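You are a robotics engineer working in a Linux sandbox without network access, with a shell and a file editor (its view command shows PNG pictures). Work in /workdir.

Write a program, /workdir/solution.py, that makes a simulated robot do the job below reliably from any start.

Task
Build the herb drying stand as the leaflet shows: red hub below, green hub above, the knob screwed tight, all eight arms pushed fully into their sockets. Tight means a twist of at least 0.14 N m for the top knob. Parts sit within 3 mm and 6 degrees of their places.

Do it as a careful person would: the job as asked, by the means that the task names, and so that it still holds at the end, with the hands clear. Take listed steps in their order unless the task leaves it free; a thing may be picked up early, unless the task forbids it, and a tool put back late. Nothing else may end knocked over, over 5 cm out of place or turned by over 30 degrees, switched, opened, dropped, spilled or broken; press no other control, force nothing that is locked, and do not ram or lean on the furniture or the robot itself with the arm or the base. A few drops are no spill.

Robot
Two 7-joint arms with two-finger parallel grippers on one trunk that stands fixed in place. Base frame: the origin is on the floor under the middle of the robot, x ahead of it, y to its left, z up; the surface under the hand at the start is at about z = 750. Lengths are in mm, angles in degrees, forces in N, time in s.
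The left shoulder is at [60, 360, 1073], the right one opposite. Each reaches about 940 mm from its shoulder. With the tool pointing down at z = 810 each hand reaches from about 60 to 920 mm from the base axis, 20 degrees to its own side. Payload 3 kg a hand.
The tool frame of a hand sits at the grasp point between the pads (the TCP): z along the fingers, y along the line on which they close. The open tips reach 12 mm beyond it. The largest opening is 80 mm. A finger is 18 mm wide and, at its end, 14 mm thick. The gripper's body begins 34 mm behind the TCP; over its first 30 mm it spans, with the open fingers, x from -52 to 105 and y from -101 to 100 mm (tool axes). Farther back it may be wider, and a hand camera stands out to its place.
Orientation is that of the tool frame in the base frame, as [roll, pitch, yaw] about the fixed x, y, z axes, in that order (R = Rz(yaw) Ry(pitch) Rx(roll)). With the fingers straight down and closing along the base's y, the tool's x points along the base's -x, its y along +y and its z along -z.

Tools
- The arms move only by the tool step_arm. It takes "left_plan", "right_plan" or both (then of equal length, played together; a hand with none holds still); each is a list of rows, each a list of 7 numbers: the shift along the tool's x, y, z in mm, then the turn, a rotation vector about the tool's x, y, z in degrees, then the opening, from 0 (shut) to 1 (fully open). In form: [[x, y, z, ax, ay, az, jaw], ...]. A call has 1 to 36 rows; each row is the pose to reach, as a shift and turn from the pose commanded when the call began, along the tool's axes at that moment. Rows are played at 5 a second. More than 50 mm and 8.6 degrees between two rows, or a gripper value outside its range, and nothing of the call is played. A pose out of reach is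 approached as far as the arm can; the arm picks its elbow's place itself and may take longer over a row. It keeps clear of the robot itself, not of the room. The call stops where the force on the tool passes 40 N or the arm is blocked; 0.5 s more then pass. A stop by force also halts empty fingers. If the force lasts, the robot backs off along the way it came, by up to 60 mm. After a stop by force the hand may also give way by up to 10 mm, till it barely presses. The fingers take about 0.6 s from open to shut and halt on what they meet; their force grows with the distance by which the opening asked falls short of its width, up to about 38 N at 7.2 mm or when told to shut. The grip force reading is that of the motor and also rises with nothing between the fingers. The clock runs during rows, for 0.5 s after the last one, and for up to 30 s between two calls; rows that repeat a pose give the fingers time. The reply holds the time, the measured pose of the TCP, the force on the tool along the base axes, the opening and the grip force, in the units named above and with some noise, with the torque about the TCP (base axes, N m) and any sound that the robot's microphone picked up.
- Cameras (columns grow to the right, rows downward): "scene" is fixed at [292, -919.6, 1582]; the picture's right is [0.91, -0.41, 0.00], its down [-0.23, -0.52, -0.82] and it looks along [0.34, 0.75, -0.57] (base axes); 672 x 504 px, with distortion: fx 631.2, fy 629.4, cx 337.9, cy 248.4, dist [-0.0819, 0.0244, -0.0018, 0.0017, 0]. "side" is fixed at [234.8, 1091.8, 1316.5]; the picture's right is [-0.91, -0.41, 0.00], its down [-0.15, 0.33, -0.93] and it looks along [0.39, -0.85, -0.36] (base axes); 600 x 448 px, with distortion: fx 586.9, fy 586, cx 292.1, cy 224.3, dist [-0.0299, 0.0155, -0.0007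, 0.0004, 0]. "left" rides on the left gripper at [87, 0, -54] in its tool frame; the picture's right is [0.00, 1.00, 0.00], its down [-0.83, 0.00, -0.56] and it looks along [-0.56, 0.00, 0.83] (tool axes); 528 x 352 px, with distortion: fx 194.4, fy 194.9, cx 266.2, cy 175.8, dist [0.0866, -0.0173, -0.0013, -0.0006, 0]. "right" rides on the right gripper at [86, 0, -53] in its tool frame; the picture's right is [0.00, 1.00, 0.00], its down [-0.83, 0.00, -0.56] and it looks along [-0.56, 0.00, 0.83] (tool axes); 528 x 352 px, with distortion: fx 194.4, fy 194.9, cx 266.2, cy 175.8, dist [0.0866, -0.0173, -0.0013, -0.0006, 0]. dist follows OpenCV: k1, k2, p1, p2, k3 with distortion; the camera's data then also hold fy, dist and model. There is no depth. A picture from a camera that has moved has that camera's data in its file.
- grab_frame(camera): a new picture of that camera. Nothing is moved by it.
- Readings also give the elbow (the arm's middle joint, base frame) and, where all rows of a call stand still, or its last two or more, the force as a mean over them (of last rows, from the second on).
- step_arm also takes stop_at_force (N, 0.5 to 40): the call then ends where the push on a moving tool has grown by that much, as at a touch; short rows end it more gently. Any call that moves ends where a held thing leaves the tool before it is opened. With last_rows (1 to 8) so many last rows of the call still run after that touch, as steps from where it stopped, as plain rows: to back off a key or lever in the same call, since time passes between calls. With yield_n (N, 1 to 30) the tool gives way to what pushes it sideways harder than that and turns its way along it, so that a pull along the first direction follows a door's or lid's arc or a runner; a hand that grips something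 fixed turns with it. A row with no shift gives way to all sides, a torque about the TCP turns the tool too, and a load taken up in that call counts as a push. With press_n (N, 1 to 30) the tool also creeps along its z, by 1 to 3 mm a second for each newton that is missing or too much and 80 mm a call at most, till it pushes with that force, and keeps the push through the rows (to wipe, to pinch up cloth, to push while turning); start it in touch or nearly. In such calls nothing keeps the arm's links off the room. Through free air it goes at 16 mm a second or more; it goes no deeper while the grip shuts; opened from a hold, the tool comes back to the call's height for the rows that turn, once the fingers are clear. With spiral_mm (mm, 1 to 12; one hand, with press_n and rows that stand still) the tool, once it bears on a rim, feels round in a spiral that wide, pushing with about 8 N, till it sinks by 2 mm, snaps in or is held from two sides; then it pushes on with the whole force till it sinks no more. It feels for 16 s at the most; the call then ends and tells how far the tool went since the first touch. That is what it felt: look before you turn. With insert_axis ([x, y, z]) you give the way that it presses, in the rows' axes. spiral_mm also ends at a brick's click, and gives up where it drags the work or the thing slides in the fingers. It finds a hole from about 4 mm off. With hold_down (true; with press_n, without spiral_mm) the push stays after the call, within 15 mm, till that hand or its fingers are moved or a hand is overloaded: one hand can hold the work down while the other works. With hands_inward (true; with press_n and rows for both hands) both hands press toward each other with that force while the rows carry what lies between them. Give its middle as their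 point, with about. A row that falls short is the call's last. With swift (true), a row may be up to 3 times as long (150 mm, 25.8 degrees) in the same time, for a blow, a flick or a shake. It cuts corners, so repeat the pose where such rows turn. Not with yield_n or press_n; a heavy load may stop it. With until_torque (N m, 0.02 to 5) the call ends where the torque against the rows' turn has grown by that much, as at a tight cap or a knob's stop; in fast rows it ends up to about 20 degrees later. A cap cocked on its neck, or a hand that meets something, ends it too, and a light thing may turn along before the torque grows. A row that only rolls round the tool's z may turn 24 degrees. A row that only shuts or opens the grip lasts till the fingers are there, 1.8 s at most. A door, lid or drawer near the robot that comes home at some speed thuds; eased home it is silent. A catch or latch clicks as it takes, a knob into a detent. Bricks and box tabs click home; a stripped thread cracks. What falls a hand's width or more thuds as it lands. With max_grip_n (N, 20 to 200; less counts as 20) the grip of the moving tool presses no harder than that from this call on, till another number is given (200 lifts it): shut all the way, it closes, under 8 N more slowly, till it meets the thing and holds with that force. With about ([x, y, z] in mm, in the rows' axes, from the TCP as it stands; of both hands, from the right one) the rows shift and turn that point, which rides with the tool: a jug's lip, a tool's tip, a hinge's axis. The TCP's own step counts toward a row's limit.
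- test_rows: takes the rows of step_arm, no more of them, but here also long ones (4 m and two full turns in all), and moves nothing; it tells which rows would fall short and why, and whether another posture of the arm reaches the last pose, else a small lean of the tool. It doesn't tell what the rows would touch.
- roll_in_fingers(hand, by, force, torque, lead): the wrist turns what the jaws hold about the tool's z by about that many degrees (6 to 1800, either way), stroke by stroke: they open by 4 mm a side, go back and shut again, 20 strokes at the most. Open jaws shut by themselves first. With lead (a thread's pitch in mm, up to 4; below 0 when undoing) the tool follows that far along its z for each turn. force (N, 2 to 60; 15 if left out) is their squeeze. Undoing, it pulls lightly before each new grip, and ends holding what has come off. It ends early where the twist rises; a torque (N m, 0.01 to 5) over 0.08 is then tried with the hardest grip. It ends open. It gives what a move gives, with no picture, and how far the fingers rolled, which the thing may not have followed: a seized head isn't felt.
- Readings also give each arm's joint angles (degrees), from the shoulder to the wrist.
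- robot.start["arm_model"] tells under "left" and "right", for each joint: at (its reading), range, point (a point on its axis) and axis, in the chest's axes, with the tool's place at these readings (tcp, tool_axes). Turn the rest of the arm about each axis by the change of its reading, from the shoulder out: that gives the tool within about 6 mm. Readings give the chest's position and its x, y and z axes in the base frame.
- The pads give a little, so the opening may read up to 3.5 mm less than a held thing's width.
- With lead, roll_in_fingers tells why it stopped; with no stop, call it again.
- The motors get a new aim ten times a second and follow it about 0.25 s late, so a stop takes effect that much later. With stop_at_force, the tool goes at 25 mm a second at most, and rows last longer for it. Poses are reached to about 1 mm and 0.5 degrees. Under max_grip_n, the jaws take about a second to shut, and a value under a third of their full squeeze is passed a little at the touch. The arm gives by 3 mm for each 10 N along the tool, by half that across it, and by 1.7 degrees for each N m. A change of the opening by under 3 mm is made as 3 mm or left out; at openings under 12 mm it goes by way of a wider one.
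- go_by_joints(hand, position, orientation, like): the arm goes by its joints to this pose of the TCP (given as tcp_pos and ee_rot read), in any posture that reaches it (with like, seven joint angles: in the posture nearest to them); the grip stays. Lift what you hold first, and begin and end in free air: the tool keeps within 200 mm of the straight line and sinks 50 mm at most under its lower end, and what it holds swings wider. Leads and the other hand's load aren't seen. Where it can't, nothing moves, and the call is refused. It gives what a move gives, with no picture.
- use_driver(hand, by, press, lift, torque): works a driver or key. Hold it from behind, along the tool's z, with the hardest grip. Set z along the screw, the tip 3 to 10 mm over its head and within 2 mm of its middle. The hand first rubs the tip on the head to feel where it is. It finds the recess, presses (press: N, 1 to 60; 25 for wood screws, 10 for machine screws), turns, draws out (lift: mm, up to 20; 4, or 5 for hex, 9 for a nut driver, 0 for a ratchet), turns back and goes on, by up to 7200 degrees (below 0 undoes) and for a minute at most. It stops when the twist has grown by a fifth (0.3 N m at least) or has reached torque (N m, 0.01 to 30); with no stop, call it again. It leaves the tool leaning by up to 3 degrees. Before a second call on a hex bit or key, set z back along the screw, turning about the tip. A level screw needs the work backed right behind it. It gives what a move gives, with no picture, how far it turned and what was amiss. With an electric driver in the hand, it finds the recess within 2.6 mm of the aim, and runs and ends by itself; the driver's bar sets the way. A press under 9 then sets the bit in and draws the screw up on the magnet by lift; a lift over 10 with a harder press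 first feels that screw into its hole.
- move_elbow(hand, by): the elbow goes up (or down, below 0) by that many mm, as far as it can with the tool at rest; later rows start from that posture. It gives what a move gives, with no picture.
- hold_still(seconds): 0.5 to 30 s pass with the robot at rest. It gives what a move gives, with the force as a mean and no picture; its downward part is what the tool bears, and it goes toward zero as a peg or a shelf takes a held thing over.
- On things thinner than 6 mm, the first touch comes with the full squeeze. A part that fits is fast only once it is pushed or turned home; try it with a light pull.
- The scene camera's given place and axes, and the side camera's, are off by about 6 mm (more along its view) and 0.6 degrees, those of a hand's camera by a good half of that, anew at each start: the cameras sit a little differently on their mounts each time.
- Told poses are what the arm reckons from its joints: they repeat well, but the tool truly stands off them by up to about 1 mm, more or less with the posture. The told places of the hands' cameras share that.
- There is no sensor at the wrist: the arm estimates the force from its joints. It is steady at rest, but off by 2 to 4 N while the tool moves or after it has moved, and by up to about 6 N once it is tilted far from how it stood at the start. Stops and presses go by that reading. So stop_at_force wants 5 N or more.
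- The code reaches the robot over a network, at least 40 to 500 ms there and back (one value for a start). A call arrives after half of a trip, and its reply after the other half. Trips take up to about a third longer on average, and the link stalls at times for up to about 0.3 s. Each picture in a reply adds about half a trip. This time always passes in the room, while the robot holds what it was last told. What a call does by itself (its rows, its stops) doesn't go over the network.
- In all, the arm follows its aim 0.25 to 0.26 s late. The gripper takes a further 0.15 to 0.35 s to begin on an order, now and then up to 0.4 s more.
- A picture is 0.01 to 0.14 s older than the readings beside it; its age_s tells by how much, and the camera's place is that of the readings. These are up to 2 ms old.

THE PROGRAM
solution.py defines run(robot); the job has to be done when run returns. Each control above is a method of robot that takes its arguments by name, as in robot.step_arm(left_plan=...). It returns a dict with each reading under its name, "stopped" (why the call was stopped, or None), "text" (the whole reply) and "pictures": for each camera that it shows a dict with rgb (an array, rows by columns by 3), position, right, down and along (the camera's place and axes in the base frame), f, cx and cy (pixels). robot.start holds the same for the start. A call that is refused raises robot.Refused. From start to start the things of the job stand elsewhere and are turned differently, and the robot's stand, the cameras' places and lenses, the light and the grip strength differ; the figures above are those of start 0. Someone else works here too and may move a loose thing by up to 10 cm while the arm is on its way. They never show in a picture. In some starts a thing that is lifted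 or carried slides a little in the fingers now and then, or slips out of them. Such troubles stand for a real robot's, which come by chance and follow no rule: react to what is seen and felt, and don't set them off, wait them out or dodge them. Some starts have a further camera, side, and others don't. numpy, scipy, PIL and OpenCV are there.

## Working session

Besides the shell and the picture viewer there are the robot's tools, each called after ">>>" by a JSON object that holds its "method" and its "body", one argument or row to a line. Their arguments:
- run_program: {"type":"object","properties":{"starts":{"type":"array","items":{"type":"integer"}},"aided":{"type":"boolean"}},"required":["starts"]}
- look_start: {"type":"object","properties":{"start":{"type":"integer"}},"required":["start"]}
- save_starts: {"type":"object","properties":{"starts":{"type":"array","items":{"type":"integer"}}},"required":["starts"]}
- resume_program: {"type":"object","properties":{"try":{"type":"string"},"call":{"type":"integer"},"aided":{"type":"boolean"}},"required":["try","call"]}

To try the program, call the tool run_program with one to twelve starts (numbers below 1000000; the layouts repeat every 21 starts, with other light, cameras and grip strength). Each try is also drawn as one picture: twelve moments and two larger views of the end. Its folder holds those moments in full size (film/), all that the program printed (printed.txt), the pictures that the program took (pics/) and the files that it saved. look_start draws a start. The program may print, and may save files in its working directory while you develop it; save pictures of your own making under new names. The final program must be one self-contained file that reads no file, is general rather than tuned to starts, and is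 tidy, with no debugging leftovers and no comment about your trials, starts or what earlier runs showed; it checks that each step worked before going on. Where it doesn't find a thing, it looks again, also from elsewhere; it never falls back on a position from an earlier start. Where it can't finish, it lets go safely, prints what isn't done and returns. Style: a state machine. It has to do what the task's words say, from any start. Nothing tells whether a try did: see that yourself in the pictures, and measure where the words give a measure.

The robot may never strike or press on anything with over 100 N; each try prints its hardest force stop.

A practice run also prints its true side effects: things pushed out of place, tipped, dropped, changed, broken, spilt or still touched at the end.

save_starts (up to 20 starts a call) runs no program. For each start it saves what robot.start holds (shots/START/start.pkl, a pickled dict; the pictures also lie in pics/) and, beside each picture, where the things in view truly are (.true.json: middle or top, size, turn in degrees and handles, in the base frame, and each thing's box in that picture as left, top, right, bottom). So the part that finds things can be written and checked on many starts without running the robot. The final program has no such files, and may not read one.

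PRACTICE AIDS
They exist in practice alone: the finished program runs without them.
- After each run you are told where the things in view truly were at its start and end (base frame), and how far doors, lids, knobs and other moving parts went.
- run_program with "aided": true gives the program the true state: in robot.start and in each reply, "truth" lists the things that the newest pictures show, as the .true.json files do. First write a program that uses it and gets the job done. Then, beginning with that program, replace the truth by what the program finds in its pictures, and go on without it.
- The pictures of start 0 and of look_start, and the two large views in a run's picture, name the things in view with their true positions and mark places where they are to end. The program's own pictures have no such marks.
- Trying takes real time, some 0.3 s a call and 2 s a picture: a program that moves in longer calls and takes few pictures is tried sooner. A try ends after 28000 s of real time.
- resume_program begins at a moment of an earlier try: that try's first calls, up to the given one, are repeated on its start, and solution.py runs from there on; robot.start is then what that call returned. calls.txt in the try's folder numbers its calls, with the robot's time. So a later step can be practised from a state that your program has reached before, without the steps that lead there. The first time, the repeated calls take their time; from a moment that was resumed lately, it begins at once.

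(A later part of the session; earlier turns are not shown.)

```bash
cd /workdir; cat src/k_skills*
```

```text
# ----------------------------------------------------------------------------
# Handling the parts
# ----------------------------------------------------------------------------

FOOT_SHIFT, FOOT_TURN = 40.0, 23.0
ARM_ROOM = 215.0   # an arm that lies nearer than this to the stand gets harder to take with each one put in
SLIDE_SPREAD = (2.0, 0.7, 2.0, 1.5, 3.0, 1.5)   # how a held thing may sit otherwise than it was taken
SLIP_SPREAD = (6.0, 1.5, 6.0, 4.0, 25.0, 4.0)   # and how, once it has slipped
SLIPS = ([np.r_[0 * Y, degrees * Y] for degrees in sorted(range(-90, 91, 4), key=abs)]
         + [np.r_[x, 0, z, 0, 0, 0] for x, z in product(range(-18, 19, 6), repeat=2)])
DROOPS = [np.r_[0 * Z, degrees * turn(Z, bearing)[:3, 0]] for degrees, bearing in product((3, 6), range(0, 360, 60))]
FOOT_SPREAD = (1.5, 1.5, 0.5, 0.3, 0.3, 2.0)
LEAN_SPREAD = (1.0, 1.0, 0.6, 0.8, 0.8, 2.0)    # the post has play in the foot
# By how many degrees a part that does not go in is turned, and by how many mm it is taken aside, try after try.
SQUARE_TRIES = (0, 0), (3, 0), (-3, 0), (0, 0), (5.5, 0), (-5.5, 0), (0, 0.7), (0, -0.7)
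ROUND_TRIES = (0, 0), (0, 0.9), (0, -0.9), (0, 0)
KNOB_TORQUE, KNOB_LEAD = 0.22, 1.2


def measure_in_joint(views, body, others, tries):
    """Measures a part that sits in its joint; an arm droops a little, and more if it is not home."""
    tilt, hints = (2.5, DROOPS * (tries > 1)) if body.kind == "arm" else (0.7, ())
    free = Free([body], (0.5, 0.5, 2.0, tilt, tilt, 2.0), body.T @ shift(z=10))
    return measure(views, free, others, tries, hints=hints)


class Handler(Bench):
    def __init__(self, robot):
        super().__init__(robot)
        self.grasp = None         # the grasp that was last planned with
        self.way_out = None       # a hand that is in a tight place, and its pose outside if it holds a thing
        self.failed_grasps = []
        self.foot_home = None     # where the foot was first seen

    def move(self, side, T, pace, what, slack=4.0, **options):
        """Takes a hand straight to T, and expects it to meet nothing."""
        stopped = self.rig.go(side, T, pace, **options)
        if stopped or np.linalg.norm(between(T, self.rig.tools[side])[:3]) > slack:
            raise Trouble(f"the {side} hand was held up {what}: {stopped or 'out of reach'}")

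    # Taking and leaving

    def take(self, body, plan, view):
        """Shuts a hand on a thing, after a second look at it from where the hand sets out."""
        rig, side = self.rig, plan.side
        body.T = plan.T
        self.park(OTHER[side])
        rig.grip(side, plan.grasp.opening)
        self.travel(side, body.T @ plan.grasp.T @ shift(z=-APPROACH))
        free = Free([body], (2, 2, 2, 1.5, 1.5, 3))
        measure([view, rig.look(side)], free, self.things)
        if free.match([1]) < POOR:
            raise Trouble(f"the {body.kind} is no longer where it was")
        tool = body.T @ plan.grasp.T
        self.way_out, self.grasp = (side, None), plan.grasp
        self.failed_grasps.append(tool)
        self.move(side, tool @ shift(z=-14), 20, f"before the {body.kind}", stop_at_force=TOUCH_FORCE)
        self.move(side, tool, 7, f"at the {body.kind}", stop_at_force=TOUCH_FORCE)
        rig.grip(side, 0)
        if abs(rig.widths[side] - plan.grasp.width) > 3.5:
            raise Trouble(f"the fingers shut to {rig.widths[side]:.0f} mm on the {body.kind}")
        self.failed_grasps.pop()
        body.T, body.hand = inverse(plan.grasp.T), side

    def still_held(self):
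        return self.rig.widths[self.held.hand] > self.grasp.width - 6

    def expect_held(self):
        if not self.still_held():
            raise Trouble(f"the {self.held.kind} has slipped out of the fingers")

    def check_hold(self):
        """Looks how the thing sits in the fingers; gives the views.

        A hand's own camera tells depth badly, so the other hand looks too if the thing seems to have moved."""
        self.expect_held()
        body = self.held
        views, believed = [self.rig.look(body.hand)], body.T
        if self.measure_hold(views) > FAIR and np.abs(between(inverse(believed), inverse(body.T))).max() < 3.5:
            return views
        body.T = believed
        if view := self.watch_hold():
            views.append(view)
        if self.measure_hold(views) < POOR:
            body.T = believed
            raise Trouble(f"the {body.kind} is not clearly seen in the fingers")
        return views

    def measure_hold(self, views):
        """Fits the held thing to the views, as one that has slid or swivelled if that is much better."""
        body = self.held
        slipped = Body(body.kind, body.T, body.hand)
        match = measure(views, Free([body], SLIDE_SPREAD, HERE), self.things)
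        if match < GOOD:
            free = Free([slipped], SLIP_SPREAD, HERE)
            measure(views, free, self.bodies(body), 1, hints=SLIPS)
            if (better := measure(views, free, self.bodies(body), 16)) > max(match + 0.15, FAIR):
                body.T, match = slipped.T, better
        return match

    def watch_hold(self):
        """The other hand's view of the held thing, along the line about which that can swivel, or None."""
        body, helper = self.held, OTHER[self.held.hand]
        tool = self.rig.tools[body.hand]
        swivels = [tool @ turn(Y, degrees) for degrees in (-45, 45)]
        points = np.vstack([apply(T @ body.T, CLOUDS[body.kind][::15]) for T in [tool] + swivels])
        view = self.watch(helper, points, lambda way, axes: 6 * ramp(np.abs(way @ tool[:3, 1]), 0.75, 0), (150, 260),
                          [body], swivels)
        self.park(helper, False)
        return view

    def pick_up(self, body, plan, view, lift=LIFT * Z):
        self.take(body, plan, view)
        lifted = pose(lift) @ self.rig.tools[plan.side]
        self.move(plan.side, lifted, 15, f"lifting the {body.kind}", stop_at_force=2 * TOUCH_FORCE)
        self.way_out = None
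        self.check_hold()

    def open_hand(self, side):
        if body := self.held:
            body.T, body.hand = body.placed(self.rig.tools), None
        self.way_out = side, None
        self.rig.grip(side, self.grasp.opening)

    def let_go(self):
        """Opens the fingers and draws the hand back."""
        side, kind = self.held.hand, self.held.kind
        self.open_hand(side)
        self.move(side, self.rig.tools[side] @ shift(z=-APPROACH), 15, f"leaving the {kind}", slack=12)
        self.way_out = None

    def back_out(self):
        """Frees a hand from a tight place: with the thing if that comes along easily, else without it."""
        rig = self.rig
        if self.held and not self.still_held():
            self.things.remove(self.held)
        if self.way_out:
            side, outside = self.way_out
            if not self.held or outside is None or rig.go(side, outside, 5, stop_at_force=TOUCH_FORCE):
                self.open_hand(side)
                rig.go(side, rig.tools[side] @ shift(z=-APPROACH), 10, stop_at_force=2 * TOUCH_FORCE)
            self.way_out = None

    def choose_goal(self, goals):
        """The best of the goals for the held thing as it sits in the fingers now, or None."""
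        body = self.held
        self.grasp = self.grasp._replace(T=inverse(body.T))
        reach = Reach(self.space(body.hand, body, visits=[]), -2.0, ample_gap(goals))
        return best_goal(reach, self.grasp, goals, self.rig.joints[body.hand])[1]

    # Places on the board

    def free_places(self, body):
        """Level poses on the mat with room around them, those near to the thing and to the robot first."""
        x, y = self.board.half - 45
        places = apply(self.board.T, [(u, v, 0) for u in np.arange(-x, x, 20) for v in np.arange(-y, y, 20)])
        others = cKDTree(np.vstack([apply(b.T, CLOUDS[b.kind]) for b in self.bodies(body) if b.hand is None])[:, :2])
        room = others.query(places[:, :2])[0]
        here = apply(body.placed(self.rig.tools), MIDDLE[body.kind] * Z)
        cost = np.linalg.norm(places - here, axis=1) / 3 + places[:, 0] - 3 * np.minimum(room, 90)
        if body.kind == "arm":
            cost += 4 * np.maximum(ARM_ROOM + 20 - np.linalg.norm(places - self.stand["foot"].middle, axis=1), 0)
        chosen = []
        for k in np.argsort(cost):
            if room[k] > 45 and all(np.linalg.norm(places[k] - place) > 55 for place in chosen):
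                chosen.append(places[k])
        return [pose(place, self.board.T[:3, :3]) for place in chosen[:8]]

    def board_goals(self, body):
        """Goals for laying a thing down on the mat; a small one had better stand than lie."""
        tree = cKDTree(np.vstack([apply(b.T, CLOUDS[b.kind]) for b in self.bodies(body) if b.hand is None]))
        long, ways = body.kind in ON_RESTS, [way[0] for way in ways_to_lie(body.kind)]
        ways = [(ways[1], 0)] if long else [(ways[0], 0)] + [(ways[1], 3)] * (body.kind in SMALL)
        goals = []
        for (rank, place), (way, cost), yaw in product(enumerate(self.free_places(body)), ways, range(0, 360, 30)):
            T = place @ turn(Z, yaw) @ way
            points = apply(T, CLOUDS[body.kind][::4])
            if tree.query(points)[0].min() > 12 and self.board.inside(points).min() > 5:
                rolled = [T @ turn(Z, roll) for roll in (range(0, 360, 20) if long else [0])]
                goals += [Goal(shift(z=drop) @ T, shift(z=LIFT) @ T, cost + rank / 4 + drop / 3)
                          for T in rolled for drop in range(1, 14, 3)]
        return goals

    def set_down(self):
        body, side = self.held, self.held.hand
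        goal = self.choose_goal(self.board_goals(body))
        if goal is None:
            raise Trouble(f"no place to lay the {body.kind} down")
        self.park(OTHER[side])
        self.travel(side, goal.before @ inverse(body.T))
        self.expect_held()
        self.way_out = side, self.rig.tools[side]
        self.rig.go(side, goal.T @ inverse(body.T), 10, stop_at_force=TOUCH_FORCE)
        self.let_go()

    # The foot

    def foot_goals(self, foot):
        """Poses a little nearer to the robot, turned so that one hand or the other can serve the far sockets."""
        home, here = self.foot_home, foot.T[:3, 3]
        wanted = FOOT_TURN if home[1] > 20 else np.interp(home[1], (-150, -50), (-14, -19))
        axes = (turn(Z, np.clip(wrap(wanted - heading(foot.T[:3, 0]), 90), -FOOT_TURN, FOOT_TURN)) @ foot.T)[:3, :3]
        others = cKDTree(np.vstack([apply(b.T, CLOUDS[b.kind]) for b in self.bodies(foot)])[:, :2])
        places = [home - share * FOOT_SHIFT * turn(Z, bearing)[:3, 0]
                  for share, bearing in product((1, 0.75, 0.5, 0.25), (0, 20, -20, 40, -40))]
        goals = []
        for place in [here] + [p for p in places if others.query(np.linspace(here, p, 8)[1:, :2])[0].min() > 65]:
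            far = min(np.linalg.norm((place - link.shoulder)[:2]) for link in self.rig.links.values())
            cost = (place[0] - home[0] + FOOT_SHIFT + max(far - 770, 0)) / 4
            goals.append(Goal(pose((*place[:2], here[2]), axes), foot.T, max(cost, 0)))
        return goals

    def slide_foot(self):
        foot, view = self.locate("foot")
        plan = make_plan(self, foot, self.foot_goals(foot), lift=0 * Z, avoid=self.failed_grasps)
        if plan is None:
            raise Trouble("the foot is out of reach")
        step = inverse(plan.T) @ plan.goal.T
        self.take(foot, plan, view)
        self.move(plan.side, foot.placed(self.rig.tools) @ step @ plan.grasp.T, 5, "sliding the foot", swing=3)
        self.let_go()
        if measure([self.rig.look(plan.side)], resting(foot, self.board, 2), self.things) < FAIR:
            raise Trouble("the foot is not where it was left")
        self.stand["foot"] = foot

    # Joining a part to the stand

    def host_free(self, name):
        """A part of the stand, free to be measured; the post and all that is on it lean together."""
        host, upper = self.stand[name], self.built[1:]
        if name == "foot":
            return Free([host], FOOT_SPREAD, host.T, upper)
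        return Free([host], LEAN_SPREAD, self.stand["post"].T @ shift(z=11), [b for b in upper if b is not host])

    def admit(self, name, body):
        """Counts a part to the stand. A hub's first socket is the one farthest from the robot."""
        if name in HUBS:
            body.T = max((body.T @ turn(Z, 90 * k) for k in range(4)), key=lambda T: (T @ socket(name, 0))[0, 3])
        self.stand[name] = body

    def height_over_seat(self, name, body):
        joint = JOINTS[name]
        return (inverse(self.stand[joint.host].T @ joint.seat) @ body.placed(self.rig.tools))[2, 3]

    def is_home(self, name, body):
        return self.height_over_seat(name, body) < JOINTS[name].floor + 2.2

    def side_view(self, name, across):
        """The points about a joint that tell how it stands, and a wish to see them from the side, square to across."""
        joint = JOINTS[name]
        seat = self.stand[joint.host].T @ joint.seat
        low, high = (-20, ARM_LENGTH + 15) if kind_of(name) == "arm" else (joint.entry - 45, joint.entry + 35)
        points = apply(seat, [(x, y, z) for z in np.linspace(low, high, 6) for x, y in ((8, 0), (-4, 7), (-4, -7))])
        rise = 30 if name == "post" else 8

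        def wish(way, axes):
            return 4 * (way @ across) ** 2 + ((90 - angle(way, seat[:3, 2]) - rise) / 30) ** 2
        return points, wish

    def leans(self, name, free):
        """Steps by which a host may have leaned away from a push along its joint, or to either side."""
        joint = JOINTS[name]
        way = frame(self.stand["foot"].T[:3, 3], Z, 1e-3 * X - (self.stand[joint.host].T @ joint.seat)[:3, 2])
        edge = way @ shift(x=25)
        tilts = product((0, 0.8, -0.8), (0.7, 1.4, 2.1, 2.8, 0, -0.7, -1.4))
        return [between(free.pivot, edge @ turn((*tilt, 0)) @ inverse(edge) @ free.pivot) for tilt in tilts]

    def see_joint(self, name, views):
        """Measures the host and the held part together; gives the Free of each and, if both show, their covariance."""
        free = host, part = self.host_free(JOINTS[name].host), Free([self.held], SLIDE_SPREAD, HERE)
        hints = self.leans(name, host)
        fit(views, free, self.things, (8, 6, 4, 3, 2))
        if host.in_view and host.match() < GOOD - 0.03:
            measure(views, host, self.things, 6, GOOD - 0.03, hints)
        if part.in_view and part.match() < GOOD - 0.05:
            measure(views, part, self.things, 12, GOOD - 0.05)
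        variances = fit(views, free, self.things, (5, 3, 2, 2))[:12, :12]
        return host, part, None if any(f.in_view and f.match() < POOR for f in free) else variances

    def gauge(self, name, views):
        """Measures a joint before it is made; gives the way across it that is least sure, and the doubt in mm."""
        joint, tools, body = JOINTS[name], self.rig.tools, self.held
        host, part, variances = self.see_joint(name, views)
        if variances is None or all(view.side == body.hand for view in views):
            part.place(np.zeros(6))   # such views don't tell the hold better than it is known
        if variances is None:
            raise Trouble(f"the {joint.host} and the {body.kind} are not clearly seen together")
        if np.abs(between(self.grasp.T, inverse(body.T))).max() > 10:
            raise Trouble(f"the {name} has shifted in the fingers")
        mouth = self.stand[joint.host].T @ joint.seat @ shift(z=joint.entry)
        lever = mouth[:3, :2].T @ np.hstack([-host.lever(mouth[:3, 3], tools), part.lever(mouth[:3, 3], tools)])
        doubts, ways = np.linalg.eigh(lever @ variances @ lever.T)
        return mouth[:3, :2] @ ways[:, 1], np.sqrt(doubts[1])

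    def seen_height(self, name):
        """How far over its place the held part stands by both cameras; what is believed stays as it is."""
        *free, variances = self.see_joint(name, [self.rig.look(side) for side in SIDES])
        height = np.inf if variances is None else self.height_over_seat(name, self.held)
        for f in free:
            f.place(np.zeros(6))
        return height

    def tool_at(self, name, roll, height):
        """The tool's pose that holds the part at a height over its place, rolled about the joint's axis."""
        joint = JOINTS[name]
        aside = joint.aim * np.interp(joint.entry - height, (2, 6, 10), (1, 0.4, 0.15))
        return self.stand[joint.host].T @ joint.seat @ shift(x=aside, z=height) @ roll @ inverse(self.held.T)

    def slide(self, name, roll, height):
        """Takes the held part along its joint to a height, or until it meets with force; tells if it did."""
        start = self.height_over_seat(name, self.held)
        heights = [*np.linspace(start, height, 2 + int(abs(height - start) / 2))[1:], height]
        path = [self.tool_at(name, roll, h) for h in heights]
        stopped = self.rig.play(self.held.hand, path, stop_at_force=TOUCH_FORCE)
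        self.expect_held()
        return stopped

    def push_home(self, name, roll, release):
        """Pushes the held part into its joint, a little way at first; tells if it is seen to get there."""
        joint = JOINTS[name]

        def short_of(height):
            self.slide(name, roll, height)
            return self.seen_height(name) - max(height, joint.floor)

        begun = joint.entry - (20 if joint.host == "post" else 6)
        short = short_of(begun) if begun > release else 0
        if short > 4.5 or (short > 2.5 and short_of(begun - 4) > short + 2):
            return False
        short = short_of(release)
        for _ in range(2):
            if joint.aim and 0.6 < short < 5:   # the post has leaned away before the push
                release -= min(short + 1, 3)
                short = short_of(release)
        return short < 3

    def join(self, name, goal):
        """Brings the held part before its joint, lines it up by both cameras, and puts it in."""
        rig, body, joint = self.rig, self.held, JOINTS[name]
        side, helper, host = body.hand, OTHER[body.hand], self.stand[joint.host]
        step = inverse(host.T @ joint.seat) @ goal.T
        roll, release = pose(axes=step[:3, :3]), step[2, 3]
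        self.park(helper)
        self.travel(side, goal.before @ inverse(body.T))
        self.gauge(name, self.check_hold())
        self.way_out = side, rig.tools[side]
        hover = self.tool_at(name, roll, joint.entry + HOVER + 3)
        self.move(side, hover, 10, f"before the {joint.host}", stop_at_force=TOUCH_FORCE)
        views = [rig.look(side)]
        unsure, doubt = self.gauge(name, views)[0], np.inf
        visits = [self.tool_at(name, roll, release) @ shift(z=-back) for back in (0, APPROACH)]
        while len(views) < 3 and doubt > 0.22:
            view = self.watch(helper, *self.side_view(name, unsure), (105, 260), (host, body), visits)
            if view is None:
                break
            views.append(view)
            unsure, doubt = self.gauge(name, views)

        unsure = unsure @ (host.T @ joint.seat)[:3, :3]
        for attempt, (twist, aside) in enumerate(SQUARE_TRIES if joint.headings == 4 else ROUND_TRIES):
            varied = pose(aside * unsure) @ roll @ turn(Z, twist)
            self.slide(name, varied, joint.entry + HOVER - 2)
            if twist == 0:
                self.gauge(name, (views[1:-1] if attempt == 0 else []) + [rig.look(helper), rig.look(side)])
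            if self.push_home(name, varied, release):
                break
            if self.slide(name, varied, joint.entry + HOVER + 3):
                raise Trouble(f"the {name} sticks in the {joint.host}")
        else:
            raise Trouble(f"the {name} does not go in")
        self.let_go()
        self.confirm(name, body, joint.seat @ roll, [rig.look(s) for s in SIDES])

    def confirm(self, name, body, seat, views):
        """Checks that a part that was let go sits in its place, and counts it to the stand."""
        joint = JOINTS[name]
        host = self.stand[joint.host]
        free = self.host_free(joint.host)
        measure(views, free, self.bodies(body), 6, GOOD - 0.03, self.leans(name, free))
        body.T = host.T @ seat @ shift(z=joint.floor)
        if measure_in_joint(views, body, self.things, 6) < FAIR or not self.is_home(name, body):
            raise Trouble(f"the {name} is not seen in its place")
        self.admit(name, body)

    # The knob

    def screw_knob(self):
        """Rolls the knob until the twist has risen and the knob is seen down on the green hub."""
        rig, knob, green = self.rig, self.stand["knob"], self.stand["green"]
        grasp = grasps("knob")[0]
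        options, reaches = [], {side: Reach(self.space(side, knob, visits=[])) for side in SIDES}
        for side, yaw in product(SIDES, range(0, 360, 20)):
            T = frame(apply(knob.T @ grasp.T, 0 * Z), -Z, turn(Z, yaw)[:3, 0])
            cost, joints = reaches[side](T, FULL_OPENING)
            if joints is not None and reaches[side](T @ shift(z=-APPROACH), FULL_OPENING)[1] is not None:
                options.append((cost + abs(joints[6] - (JOINT_LOW[6] + JOINT_HIGH[6]) / 2) / 60, side, T))
        if not options:
            raise Trouble("the knob cannot be reached from above")
        _, side, T = min(options, key=first)
        self.park(OTHER[side])
        rig.grip(side, grasp.opening)
        self.travel(side, T @ shift(z=-APPROACH))
        self.way_out, self.grasp = (side, None), grasp
        upright, firm = T[:3, :3], 0
        for _ in range(12):
            self.see_top(rig.look(side))
            height = self.height_over_seat("knob", knob)
            if firm == 2:
                break
            self.move(side, pose(apply(knob.T @ grasp.T, 0 * Z), upright), 15, "at the knob", stop_at_force=TOUCH_FORCE)
            turns = float(np.clip(360 * (height + 1) / KNOB_LEAD, 240, 720))
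            firm = firm + 1 if rig.roll(side, turns, KNOB_TORQUE, KNOB_LEAD) else 0
        if firm < 2 or height > 3.5:
            raise Trouble("the knob does not come tight")
        self.move(side, shift(z=APPROACH) @ rig.tools[side], 15, "leaving the knob", slack=12)
        self.way_out = None

    def see_top(self, view):
        """Measures the green hub, and with it the whole stand, and the knob's height on it."""
        green, knob = self.stand["green"], self.stand["knob"]
        free = Free([green], (2, 2, 0.5, 0.7, 0.7, 4), green.T, [b for b in self.stand.values() if b is not green])
        if measure([view], free, self.things) < GOOD:
            free.spread = np.array([3, 3, 0.5, 0.7, 0.7, 30])
            if measure([view], free, self.things, 30) < FAIR:
                raise Trouble("the green hub is not clearly seen under the knob")
        knob.T = green.T @ shift(z=(inverse(green.T) @ knob.T)[2, 3])
        if measure([view], Free([knob], (0.4, 0.4, 3, 0.5, 0.5, 0.1)), self.things, 8) < POOR:
            raise Trouble("the knob is not clearly seen on the post")

    # Looking the stand over

    def find_stand(self, views):
        """Measures the stand as a whole, also where it has been shifted or turned."""
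        parts = self.built
        free = Free(parts, (3, 3, 0.5, 0.4, 0.4, 4), parts[0].T)
        options = [(measure(views, free, self.things, 3, GOOD), free.step)]
        if options[0][0] < GOOD - 0.1:
            seen = recognise(views[-1], self.board, "foot", self.bodies(*parts), 1)
            free.spread = np.array([100, 100, 0.5, 0.4, 0.4, 50])
            for body, yaw in product([b for _, b in seen], range(-40, 41, 10)):   # a quarter turn looks like none
                free.place(np.r_[apply(inverse(free.pivot), body.T[:3, 3])[:2], 0, 0, 0, yaw])
                options.append((measure(views, free, self.things, 1) - 0.05, free.step))
        match, step = max(options, key=first)
        free.place(step)
        if len(parts) > 1:
            measure(views, Free(parts[1:], LEAN_SPREAD, parts[1].T @ shift(z=11)), self.things, 1)
        return max(match, measure(views, resting(parts[0], self.board, 1), self.things, 1)) > POOR

    def occupant(self, name):
        return self.stand.get(name) or self.unseated.get(name)

    def seen_in_joint(self, name, views):
        """The match and the body of a part that sits in its joint, at the height at which it fits the views best.

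        An arm's sides tell its line, and its outer end alone its place on that line."""
        joint, kind, known = JOINTS[name], kind_of(name), self.occupant(name)
        others = [body for body in self.bodies(known) if body in self.built or not self.aloft(body)]
        body = Body(kind, known.T if known else self.stand[joint.host].T @ joint.seat)
        match = measure_in_joint(views, body, others, 3)
        if match > GOOD and kind != "arm":
            return match, body
        seat = body.T @ shift(z=-self.height_over_seat(name, body))
        shape, tries, odds = (arm_shape(False), 1, 0.15) if kind == "arm" else (None, 3, 0.04)

        def merit(option):   # it takes a fair match to say that a part is not home
            match = measure_in_joint(views, option, others, tries)
            return max(match + odds, FAIR + 0.03) if self.is_home(name, option) else match

        options = [Body(kind, seat @ shift(z=height), shape=shape) for height in np.arange(0, joint.entry, 4)]
        body.T = max(options, key=merit).T
        return measure_in_joint(views, body, others, 1), body

    def examine(self, name, views):
        """Tells whether a joint is "empty" or has its part "home" or "short" of that, and gives the part's body.

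        What is believed counts as one voice; near views are added until two voices agree."""
        def agree(one, other):
            heights = [self.height_over_seat(name, part) for said, part in (one, other) if said == "short"]
            return one[0] == other[0] and (not heights or np.ptp(heights) < 3)

        host, known = JOINTS[name].host, self.occupant(name)
        voices = [("home" if name in self.stand else "short" if known else "empty", known)]
        for looks in range(4):
            if looks:
                points, wish = self.side_view(name, 0 * Z)
                points = np.vstack([points, apply(body.T, CLOUDS[body.kind][::20])])
                other = unlike(views[3:], points.mean(0))
                views = views + [self.watch_alone(points, lambda *where: wish(*where) + other(*where) / 2,
                                                  distance=(120, 220), skip=[self.stand[host], known])]
                measure(views, self.host_free(host), self.things)
            match, body = self.seen_in_joint(name, views)
            if match < POOR - 0.05 or match > FAIR + 0.05:
                state = "empty" if match < POOR else "home" if self.is_home(name, body) else "short"
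                voices.append((state, body))
                if any(agree(voice, voices[-1]) for voice in voices[:-1]):
                    break
        return voices[-1]

    def review(self):
        """Looks at the stand from three sides, and corrects what is believed of the parts that can come off it."""
        views, parts = [], self.built
        for _ in range(3):
            points = np.vstack([apply(body.T, CLOUDS[body.kind][::20]) for body in parts])
            views.append(self.watch_alone(points, unlike(views, points.mean(0)), distance=(190, 300), skip=parts))
            found = self.find_stand(views)
        if not found:
            raise Trouble("the stand is not to be found")
        doubtful = {list(self.stand)[-1], *self.unseated, *(name for name in self.stand if kind_of(name) == "arm")}
        if self.next_part and (kind_of(self.next_part) == "arm" or not self.held):
            doubtful.add(self.next_part)
        for name, joint in JOINTS.items():
            if name in doubtful and joint.host in self.stand:
                self.note(name, *self.examine(name, views))
        self.things = self.bodies(*(body for kind in KIT for body in self.loose(kind) if self.aloft(body)))

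    def note(self, name, state, body):
        """Takes over what a joint was found to hold."""
        if state == "home" and name in self.stand:
            return
        self.things = self.bodies(self.stand.pop(name, None), self.unseated.pop(name, None))
        if state != "empty":
            self.things = self.bodies(*self.loose(name)) + [body]
            if state == "home":
                self.admit(name, body)
            else:
                self.unseated[name] = body
```

```bash
cd /workdir; cat src/l_job.py; cat src/i_plan.py
```

```text
# ----------------------------------------------------------------------------
# The job, as a state machine: each state does its step, checks it and names the next state
# ----------------------------------------------------------------------------

MOST_TROUBLES = 8   # in one step
HARD = 7.0          # the cost of a plan that leaves no margin


class Job(Handler):
    def __init__(self, robot):
        super().__init__(robot)
        self.far_views = []
        self.calibrated = set()
        self.gathered = False
        self.tight = False
        self.troubles = Counter()
        self.setbacks = Trouble, robot.Refused, ValueError, LookupError   # the last two come of empty measurements

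    def run(self):
        state = "survey"
        while state:
            try:
                state = getattr(self, state)()
            except self.setbacks as trouble:
                print(f"{state}: {trouble}")
                self.troubles[len(self.stand)] += 1
                state = "recover" if self.troubles[len(self.stand)] <= MOST_TROUBLES else "give_up"

    def choose(self):
        if len(self.calibrated) < len(SIDES):
            return "learn_cameras" if self.loose("foot") else "survey"
        if self.held:
            ready = self.gathered and self.next_part and self.next_part not in self.unseated
            return "put_in" if ready and self.held.kind == kind_of(self.next_part) else "lay_down"
        if "foot" not in self.stand:
            return "place_foot"
        if not self.gathered:
            return "gather"
        if "knob" in self.stand and not self.tight:
            return "tighten"
        if self.next_part:
            return "draw_out" if self.next_part in self.unseated else "fetch"
        return "inspect"

    def see_board(self):
        """Takes the cameras' colour casts and the board from the far views; tells if the board is as believed."""
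        views, believed = self.rig.first_views + self.far_views, self.board
        for side in SIDES:
            self.rig.gains[side] *= colour_gains([view for view in views if view.side == side], believed)
        self.board = find_board(views) or believed
        return np.abs(np.r_[(self.board.T - believed.T)[:2, 3], self.board.half - believed.half]).max() < 25

    def survey(self):
        self.see_board()
        for _ in range(3):
            self.far_views = list(self.overview())
            if self.see_board():
                break
        self.take_stock(self.far_views, KIT)
        if not self.loose("foot"):
            raise Trouble("the foot is not to be found")
        return "choose"

    def learn_cameras(self):
        side = next(side for side in SIDES[::-1] if side not in self.calibrated)
        self.calibrate(side, self.loose("foot")[0], self.far_views)
        self.calibrated.add(side)
        self.see_board()
        self.foot_home = self.loose("foot")[0].T[:3, 3]
        for body in self.bodies():
            self.mark_rests(body)
        return "choose"

    def place_foot(self):
        self.search()
        self.slide_foot()
        return "choose"

    def gather(self):
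        """Brings nearer what would be hard to take from behind the stand or from under it."""
        def awkward(body):
            x, y, _ = body.middle - post[:3, 3]
            return x > 0 or np.hypot(x, y) < 90

        post = self.stand["foot"].T @ JOINTS["post"].seat
        to_come = [Body("post", post)]
        for name in ("red", "spacer", "green", "knob"):
            for body in filter(awkward, self.loose(name)):
                self.things += to_come
                plan = make_plan(self, body, seat_goals(JOINTS[name]._replace(seat=on_post(name)), post))
                self.things = self.bodies(*to_come)
                if plan is None or plan.cost > HARD:
                    self.bring_near(*self.locate(name))
            to_come.append(Body(name, post @ on_post(name)))
        self.gathered = True
        return "choose"

    def plan_to_move(self, body):
        goals = self.board_goals(body)
        plans = (make_plan(self, body, goals, avoid=self.failed_grasps, least_gap=gap) for gap in (1.0, -1.5))
        return next(filter(None, plans), None)

    def bring_near(self, body, view):
        plan = self.plan_to_move(body)
        if plan is None:
            raise Trouble(f"the {body.kind} lies where no hand can take it")
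        self.pick_up(body, plan, view)
        self.set_down()

    def stray_arm(self):
        """A loose arm near the stand that should go first, unless this step has had trouble enough; else None."""
        near = [b for b in self.loose("arm") if np.linalg.norm(b.middle - self.stand["foot"].middle) < ARM_ROOM]
        return next(filter(self.plan_to_move, near), None) if self.troubles[len(self.stand)] < 4 else None

    def choose_arm(self, goals):
        """The loose arm that is easy to put in; far ones go first, and those on the side that the socket faces."""
        def handicap(body):
            x, y, _ = body.middle - self.stand["foot"].middle
            return 2 * ramp(np.sign(y) * goals[0].T[1, 2], 0.3, -0.3) - x / 300

        best = np.inf, None
        for body in sorted(self.loose("arm"), key=handicap):
            if best[0] > handicap(body) + 2.5 and (plan := make_plan(self, body, goals)):
                best = min(best, (plan.cost + handicap(body), body), key=first)
        return best[1]

    def fetch(self):
        name = self.next_part
        joint, kind = JOINTS[name], kind_of(name)
        goals = seat_goals(joint, self.stand[joint.host].T)
        body, view = self.locate(kind, (self.stray_arm() or self.choose_arm(goals)) if kind == "arm" else None)
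        plan = make_plan(self, body, goals, avoid=self.failed_grasps)
        if plan is None:
            self.bring_near(body, view)
            raise Trouble(f"the {kind} had to be moved first")
        self.pick_up(body, plan, view)
        if kind not in ON_RESTS and np.linalg.norm(between(plan.grasp.T, inverse(body.T))[:3]) > 10:
            self.set_down()
            raise Trouble(f"the {kind} slid too far in the fingers to be carried")
        return "put_in"

    def put_in(self):
        name = self.next_part
        joint = JOINTS[name]
        goal = self.choose_goal(seat_goals(joint, self.stand[joint.host].T))
        if goal is None:
            self.set_down()
            raise Trouble(f"the {name} could not be put in as it was held")
        self.join(name, goal)
        print(f"{name}: in place")
        return "choose"

    def tighten(self):
        self.screw_knob()
        self.tight = True
        print("knob: tight")
        return "choose"

    def draw_out(self):
        """Takes a part that is not home out of its joint, to put it in anew."""
        name = self.next_part
        joint, body = JOINTS[name], self.unseated[name]
        view = self.watch_alone(apply(body.T, CLOUDS[body.kind][::7]), from_above(35, 30), skip=[body])
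        measure([view], Free([body], [1.5] * 6), self.things)
        lift = body.T[:3, 2] * (joint.entry + HOVER + 15 - self.height_over_seat(name, body))
        plan = make_plan(self, body, seat_goals(joint, self.stand[joint.host].T), lift, self.failed_grasps)
        if plan is None:
            raise Trouble(f"the {name} is not home and cannot be taken")
        del self.unseated[name]
        self.pick_up(body, plan, view, lift)
        return "choose"

    def lay_down(self):
        self.set_down()
        return "recover"

    def recover(self):
        self.back_out()
        if self.held and self.troubles[len(self.stand)] % 3 == 0:
            return "lay_down"
        if "foot" in self.stand:
            left_at = self.stand["foot"].middle
            self.review()
            if len(self.stand) == 1 and np.linalg.norm(self.stand["foot"].middle - left_at) > 12:
                self.stand, self.gathered = {}, False
        self.tight &= "knob" in self.stand
        if self.calibrated:
            self.search()
        return "choose"

    def inspect(self):
        self.review()
        if self.next_part:
            raise Trouble(f"the {self.next_part} is not in its place")
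        for side in SIDES:
            self.park(side)
        print("The stand is built.")

    def give_up(self):
        with suppress(*self.setbacks):
            self.back_out()
            if self.held:
                self.set_down()
        with suppress(*self.setbacks):
            if self.held:
                side = self.held.hand
                self.rig.go(side, shift(z=-300) @ self.rig.tools[side], 15, stop_at_force=TOUCH_FORCE)
                self.let_go()
        for side in SIDES:
            with suppress(*self.setbacks):
                self.park(side)
        undone = [name for name in JOINTS if name not in self.stand] + ["tightening the knob"] * (not self.tight)
        print("Not done:", ", ".join(undone) or "the last check")


def run(robot):
    Job(robot).run()


# ----------------------------------------------------------------------------
# Planning: which hand holds a thing where, so that it can be both taken and put in place
# ----------------------------------------------------------------------------

APPROACH, LIFT = 45.0, 50.0


class Grasp(NamedTuple):
    T: np.ndarray        # the tool's pose in the thing's frame
    width: float         # what the opening reads when the thing is held
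    cost: float
    firm: bool = True    # whether it will do for fitting the thing to another

    @property
    def opening(self):
        return self.width + 18


@lru_cache(maxsize=None)
def grasps(kind):
    """The ways in which a thing can be held."""
    def around(base, width, leans, easiest, slack, extra=0.0, yaws=range(0, 360, 15), depth=0.0, power=2):
        """Across base's z, with the hand leaning away from that axis; the cost grows away from the easiest lean."""
        return [Grasp(base @ turn(Z, yaw) @ turn(Y, sign * lean) @ DOWN @ shift(z=-depth), width,
                      extra + ((lean - easiest) / slack) ** power)
                for yaw, lean in product(yaws, leans) for sign in (1, -1)[:1 + (lean > 0)]]

    def loosely(options):
        return [grasp._replace(firm=False) for grasp in options]

    def by_sight(options, weight):
        return [grasp._replace(cost=grasp.cost + weight * blindness(grasp.T)) for grasp in options]

    if kind in HUBS:
        notches = np.arange(0, 360, 90) + 45 * (kind == "red")
        found = around(shift(z=12), 42.8, np.arange(0, 38, 7.5), 0, 32, yaws=notches, depth=5, power=4)
        loose = around(shift(z=12), 42.8, np.arange(0, 46, 7.5), 0, np.inf, 2.0, notches, depth=8)
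        for k, depth in product(range(4), (2, 6)):
            loose += around(socket(kind, k) @ shift(z=-8), 17.6, range(30, 101, 10), 60, 50, 0.6 * depth, depth=depth)
        return found + loosely(loose)
    if kind in SMALL:
        base, width = (shift(z=20), 29.4) if kind == "spacer" else (shift(z=18), 27.9)
        shallow = around(base @ shift(z=2), width, range(33, 52, 3), 0, np.inf, 5.0, range(0, 360, 10), depth=5.5)
        lying, slants = shift(z=MIDDLE[kind]) @ turn(Y, 90), range(24, 55, 3)
        loose = around(lying, width, slants, 0, np.inf, 6.0, (0, 180), depth=6)                # across
        loose += around(lying, 2 * MIDDLE[kind], slants, 0, np.inf, 7.0, (90, 270), depth=6)   # end to end
        found = by_sight(around(base, width, range(0, 76, 15), 0, 55), 2 if kind == "spacer" else 0)
        return found + shallow + loosely(loose)
    if kind == "foot":
        return around(shift(z=32), 41.7, range(0, 22, 7), 0, 30)
    if kind == "post":
        loose = around(shift(z=121), 29.2, range(55, 126, 10), 90, 35, 3.0)
        return around(shift(z=88), 21.6, range(55, 106, 10), 85, 35) + loosely(loose)
    found, loose = [], []
    for z, (depth, extra) in product((45, 57, 70, 85), ((3, 0), (7.3, 2))):
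        found += around(shift(z=z), 11.1, range(40, 121, 10), 75, 45, extra, depth=depth)
    for z in (10, 28):
        loose += around(shift(z=z), 11.1, range(30, 151, 10), 90, 45, 6 - z / 10, depth=7.3)
    return by_sight(found, 4) + loosely(loose)


def blindness(tool):
    """How badly the camera of a hand that holds a part sees the joint before the part's end, from 0 to 1."""
    camera, mouth = np.array([87.0, 0, -54]), -13 * Z
    x, _, z = apply(inverse(tool), mouth) - camera
    bearing = np.degrees(np.arctan2(-x, z))
    return max(ramp(bearing, 60, 72), ramp(bearing, 4, -6), ramp(angle(apply(tool, camera) - mouth, Z), 28, 12))


def relabelled(body):
    """The poses that a thing can as well be said to have."""
    T = body.T
    if body.kind in (*SMALL, "arm") and abs(T[2, 2]) < 0.9:
        T = frame(T[:3, 3], T[:3, 2], Z)
    return [T, T @ turned_over(body.kind)] if body.kind in ("spacer", "arm") else [T]


class Goal(NamedTuple):
    """Where a thing is let go, the pose from which it goes straight there, and what speaks against this choice."""
    T: np.ndarray
    before: np.ndarray
    cost: float = 0.0
    is_joint: bool = False


class Plan(NamedTuple):
    cost: float
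    side: str
    T: np.ndarray        # the thing's pose before it is taken
    grasp: Grasp
    goal: Goal


class Reach:
    """What it costs a hand to stand at tool poses; it needs the least gap to things, and is glad of the ample one."""

    def __init__(self, space, least=1.0, ample=4.0):
        self.space, self.least, self.ample, self.known = space, least, ample, {}

    def __call__(self, T, opening):
        key = opening, *np.round(T[:3, 1:].ravel() * np.tile((50, 50, 1), 3)).astype(int)
            self.known[key] = self.rate(T, opening)

    def rate(self, T, opening):
        if T[2, 2] > 0.3 or not self.space.link.may_reach(T[:3, 3], T[:3, 2]):
            return np.inf, None
        strain, joints = self.space.link.easiest(T)
        gap = -np.inf if joints is None else self.space.hand_gap(T, opening)
        if gap < self.least or self.space.arm_gap(joints) < 0:
            return np.inf, None
        return strain + 2 * max((self.ample - gap) / (self.ample - 1), 0) ** 1.5 * np.sqrt(self.ample / 4), joints

    def along(self, poses, opening):
        """The greatest cost on straight ways through the poses."""
        return max(self(T, opening)[0] for A, B in zip(poses, poses[1:]) for T in [A] + line(A, B, 16))


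def ample_gap(goals):
    """By the stand a hand wants room to spare, as the thing may come to sit otherwise in its fingers."""
    return 13.0 if any(goal.is_joint for goal in goals) else 4.0


def best_goal(reach, grasp, goals, start, limit=np.inf):
    """The cost and the goal to which a thing in this grasp is best taken from the posture start."""
    options = []
    for goal in goals:
        if goal.cost < limit and (grasp.firm or not goal.is_joint):
            cost, joints = reach(goal.T @ grasp.T, grasp.opening)
            if joints is not None:
                options.append((cost, goal.cost + np.sum(((joints - start) / 220) ** 2), goal))
    best = limit, None
    for cost, extra, goal in sorted(options, key=lambda option: option[0] + option[1]):
        if cost + extra >= best[0]:
            break
        T = goal.T @ grasp.T
        cost = extra + (cost + reach.along([goal.before @ grasp.T, T, T @ shift(z=-APPROACH)], grasp.opening)) / 2
        if cost < best[0]:
            best = cost, goal
    return best


def kinship(A, B):
    """How alike two tool poses are, by their places above all: from 0 to 4."""
    step = between(A, B)
    return 2 * np.exp(-np.sum((step[:3] / 10) ** 2)) * (1 + np.exp(-np.sum((step[3:] / 20) ** 2)))


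def make_plan(bench, body, goals, lift=LIFT * Z, avoid=(), least_gap=1.0):
    """The easiest way for a hand to take a thing to one of the goals, or None; avoid lists tool poses that failed."""
    best = Plan(np.inf, None, None, None, None)
    for side in sorted(SIDES, key=lambda side: -SIGN[side] * body.middle[1]):
        taking = Reach(bench.space(side, visits=[]), least_gap)
        lifting = Reach(bench.space(side, body, visits=[]), least_gap)
        placing = Reach(lifting.space, ample=ample_gap(goals))
        options = []
        for T, grasp in product(relabelled(body), grasps(body.kind)):
            tool = T @ grasp.T
            steep = tool[2, 2] < -0.45 or tool[2, 3] > bench.board.top + 60
            if steep and grasp.cost < best.cost and (grasp.firm or not any(goal.is_joint for goal in goals)):
                cost = grasp.cost + sum(kinship(tool, other) for other in avoid)
                options.append((cost + taking(tool, grasp.opening)[0], cost, T, grasp))
        for least, cost, T, grasp in sorted(options, key=first):
            if least >= best.cost:
                break
            tool = T @ grasp.T
            rest, goal = best_goal(placing, grasp, goals, taking(tool, grasp.opening)[1], best.cost - least)
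            if goal is not None:
                worst = max(taking.along([tool @ shift(z=-APPROACH), tool], grasp.opening),
                            lifting.along([tool, pose(lift) @ tool], grasp.width))
                best = min(best, Plan((least + cost + worst) / 2 + rest, side, T, grasp, goal), key=first)
    return best if best.side else None


class Joint(NamedTuple):
    """How a part goes on its host, down its own z."""
    host: str
    seat: np.ndarray     # the part's place in the host's frame
    entry: float         # how far above that place the two meet
    headings: int        # in how many ways it fits round its axis
    releases: tuple      # how far above its place it may be let go; below floor it is pushed home
    floor: float = 0.0   # how far above its place it comes to rest
    aim: float = 0.0     # how far beside the axis, along the seat's x, it is brought to the host


def on_post(kind):
    return shift(z=SEAT[kind] - SEAT["post"])


def in_socket(hub, k):
    """An arm is aimed high: a stand that gives way to it lifts the socket, and so toward the arm's line."""
    return Joint(hub, socket(hub, k) @ shift(z=-SOCKET_DEPTH), SOCKET_DEPTH, 24, (-2,), aim=2.0)


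JOINTS = {"post": Joint("foot", shift(z=SEAT["post"]), 22.0, 4, (-1,)),
          "red": Joint("post", on_post("red"), POST_TOP - on_post("red")[2, 3], 4, (1, 12, 24, 36, 50)),
          "spacer": Joint("post", on_post("spacer"), POST_TOP - on_post("spacer")[2, 3], 24, (1, 12, 24)),
          "green": Joint("post", on_post("green"), POST_TOP - on_post("green")[2, 3], 4, (1,)),
          "knob": Joint("green", shift(z=SEAT["knob"] - SEAT["green"]), 12.0, 24, (6.0,), 7.1),
          **{f"{hub} arm {n + 1}": in_socket(hub, k) for hub in HUBS for n, k in enumerate((0, 1, 3, 2))}}
HOVER = 5.0


def kind_of(name):
    return "arm" if "arm" in name else name


def seat_goals(joint, host):
    """The ways in which a part can be put on its host at the pose host."""
    seats = [host @ joint.seat @ turn(Z, 360 * k / joint.headings) for k in range(joint.headings)]
    return [Goal(T @ shift(z=release), T @ shift(z=joint.entry + HOVER + 25), max(release, 0) / 30, True)
            for T in seats for release in joint.releases]
```

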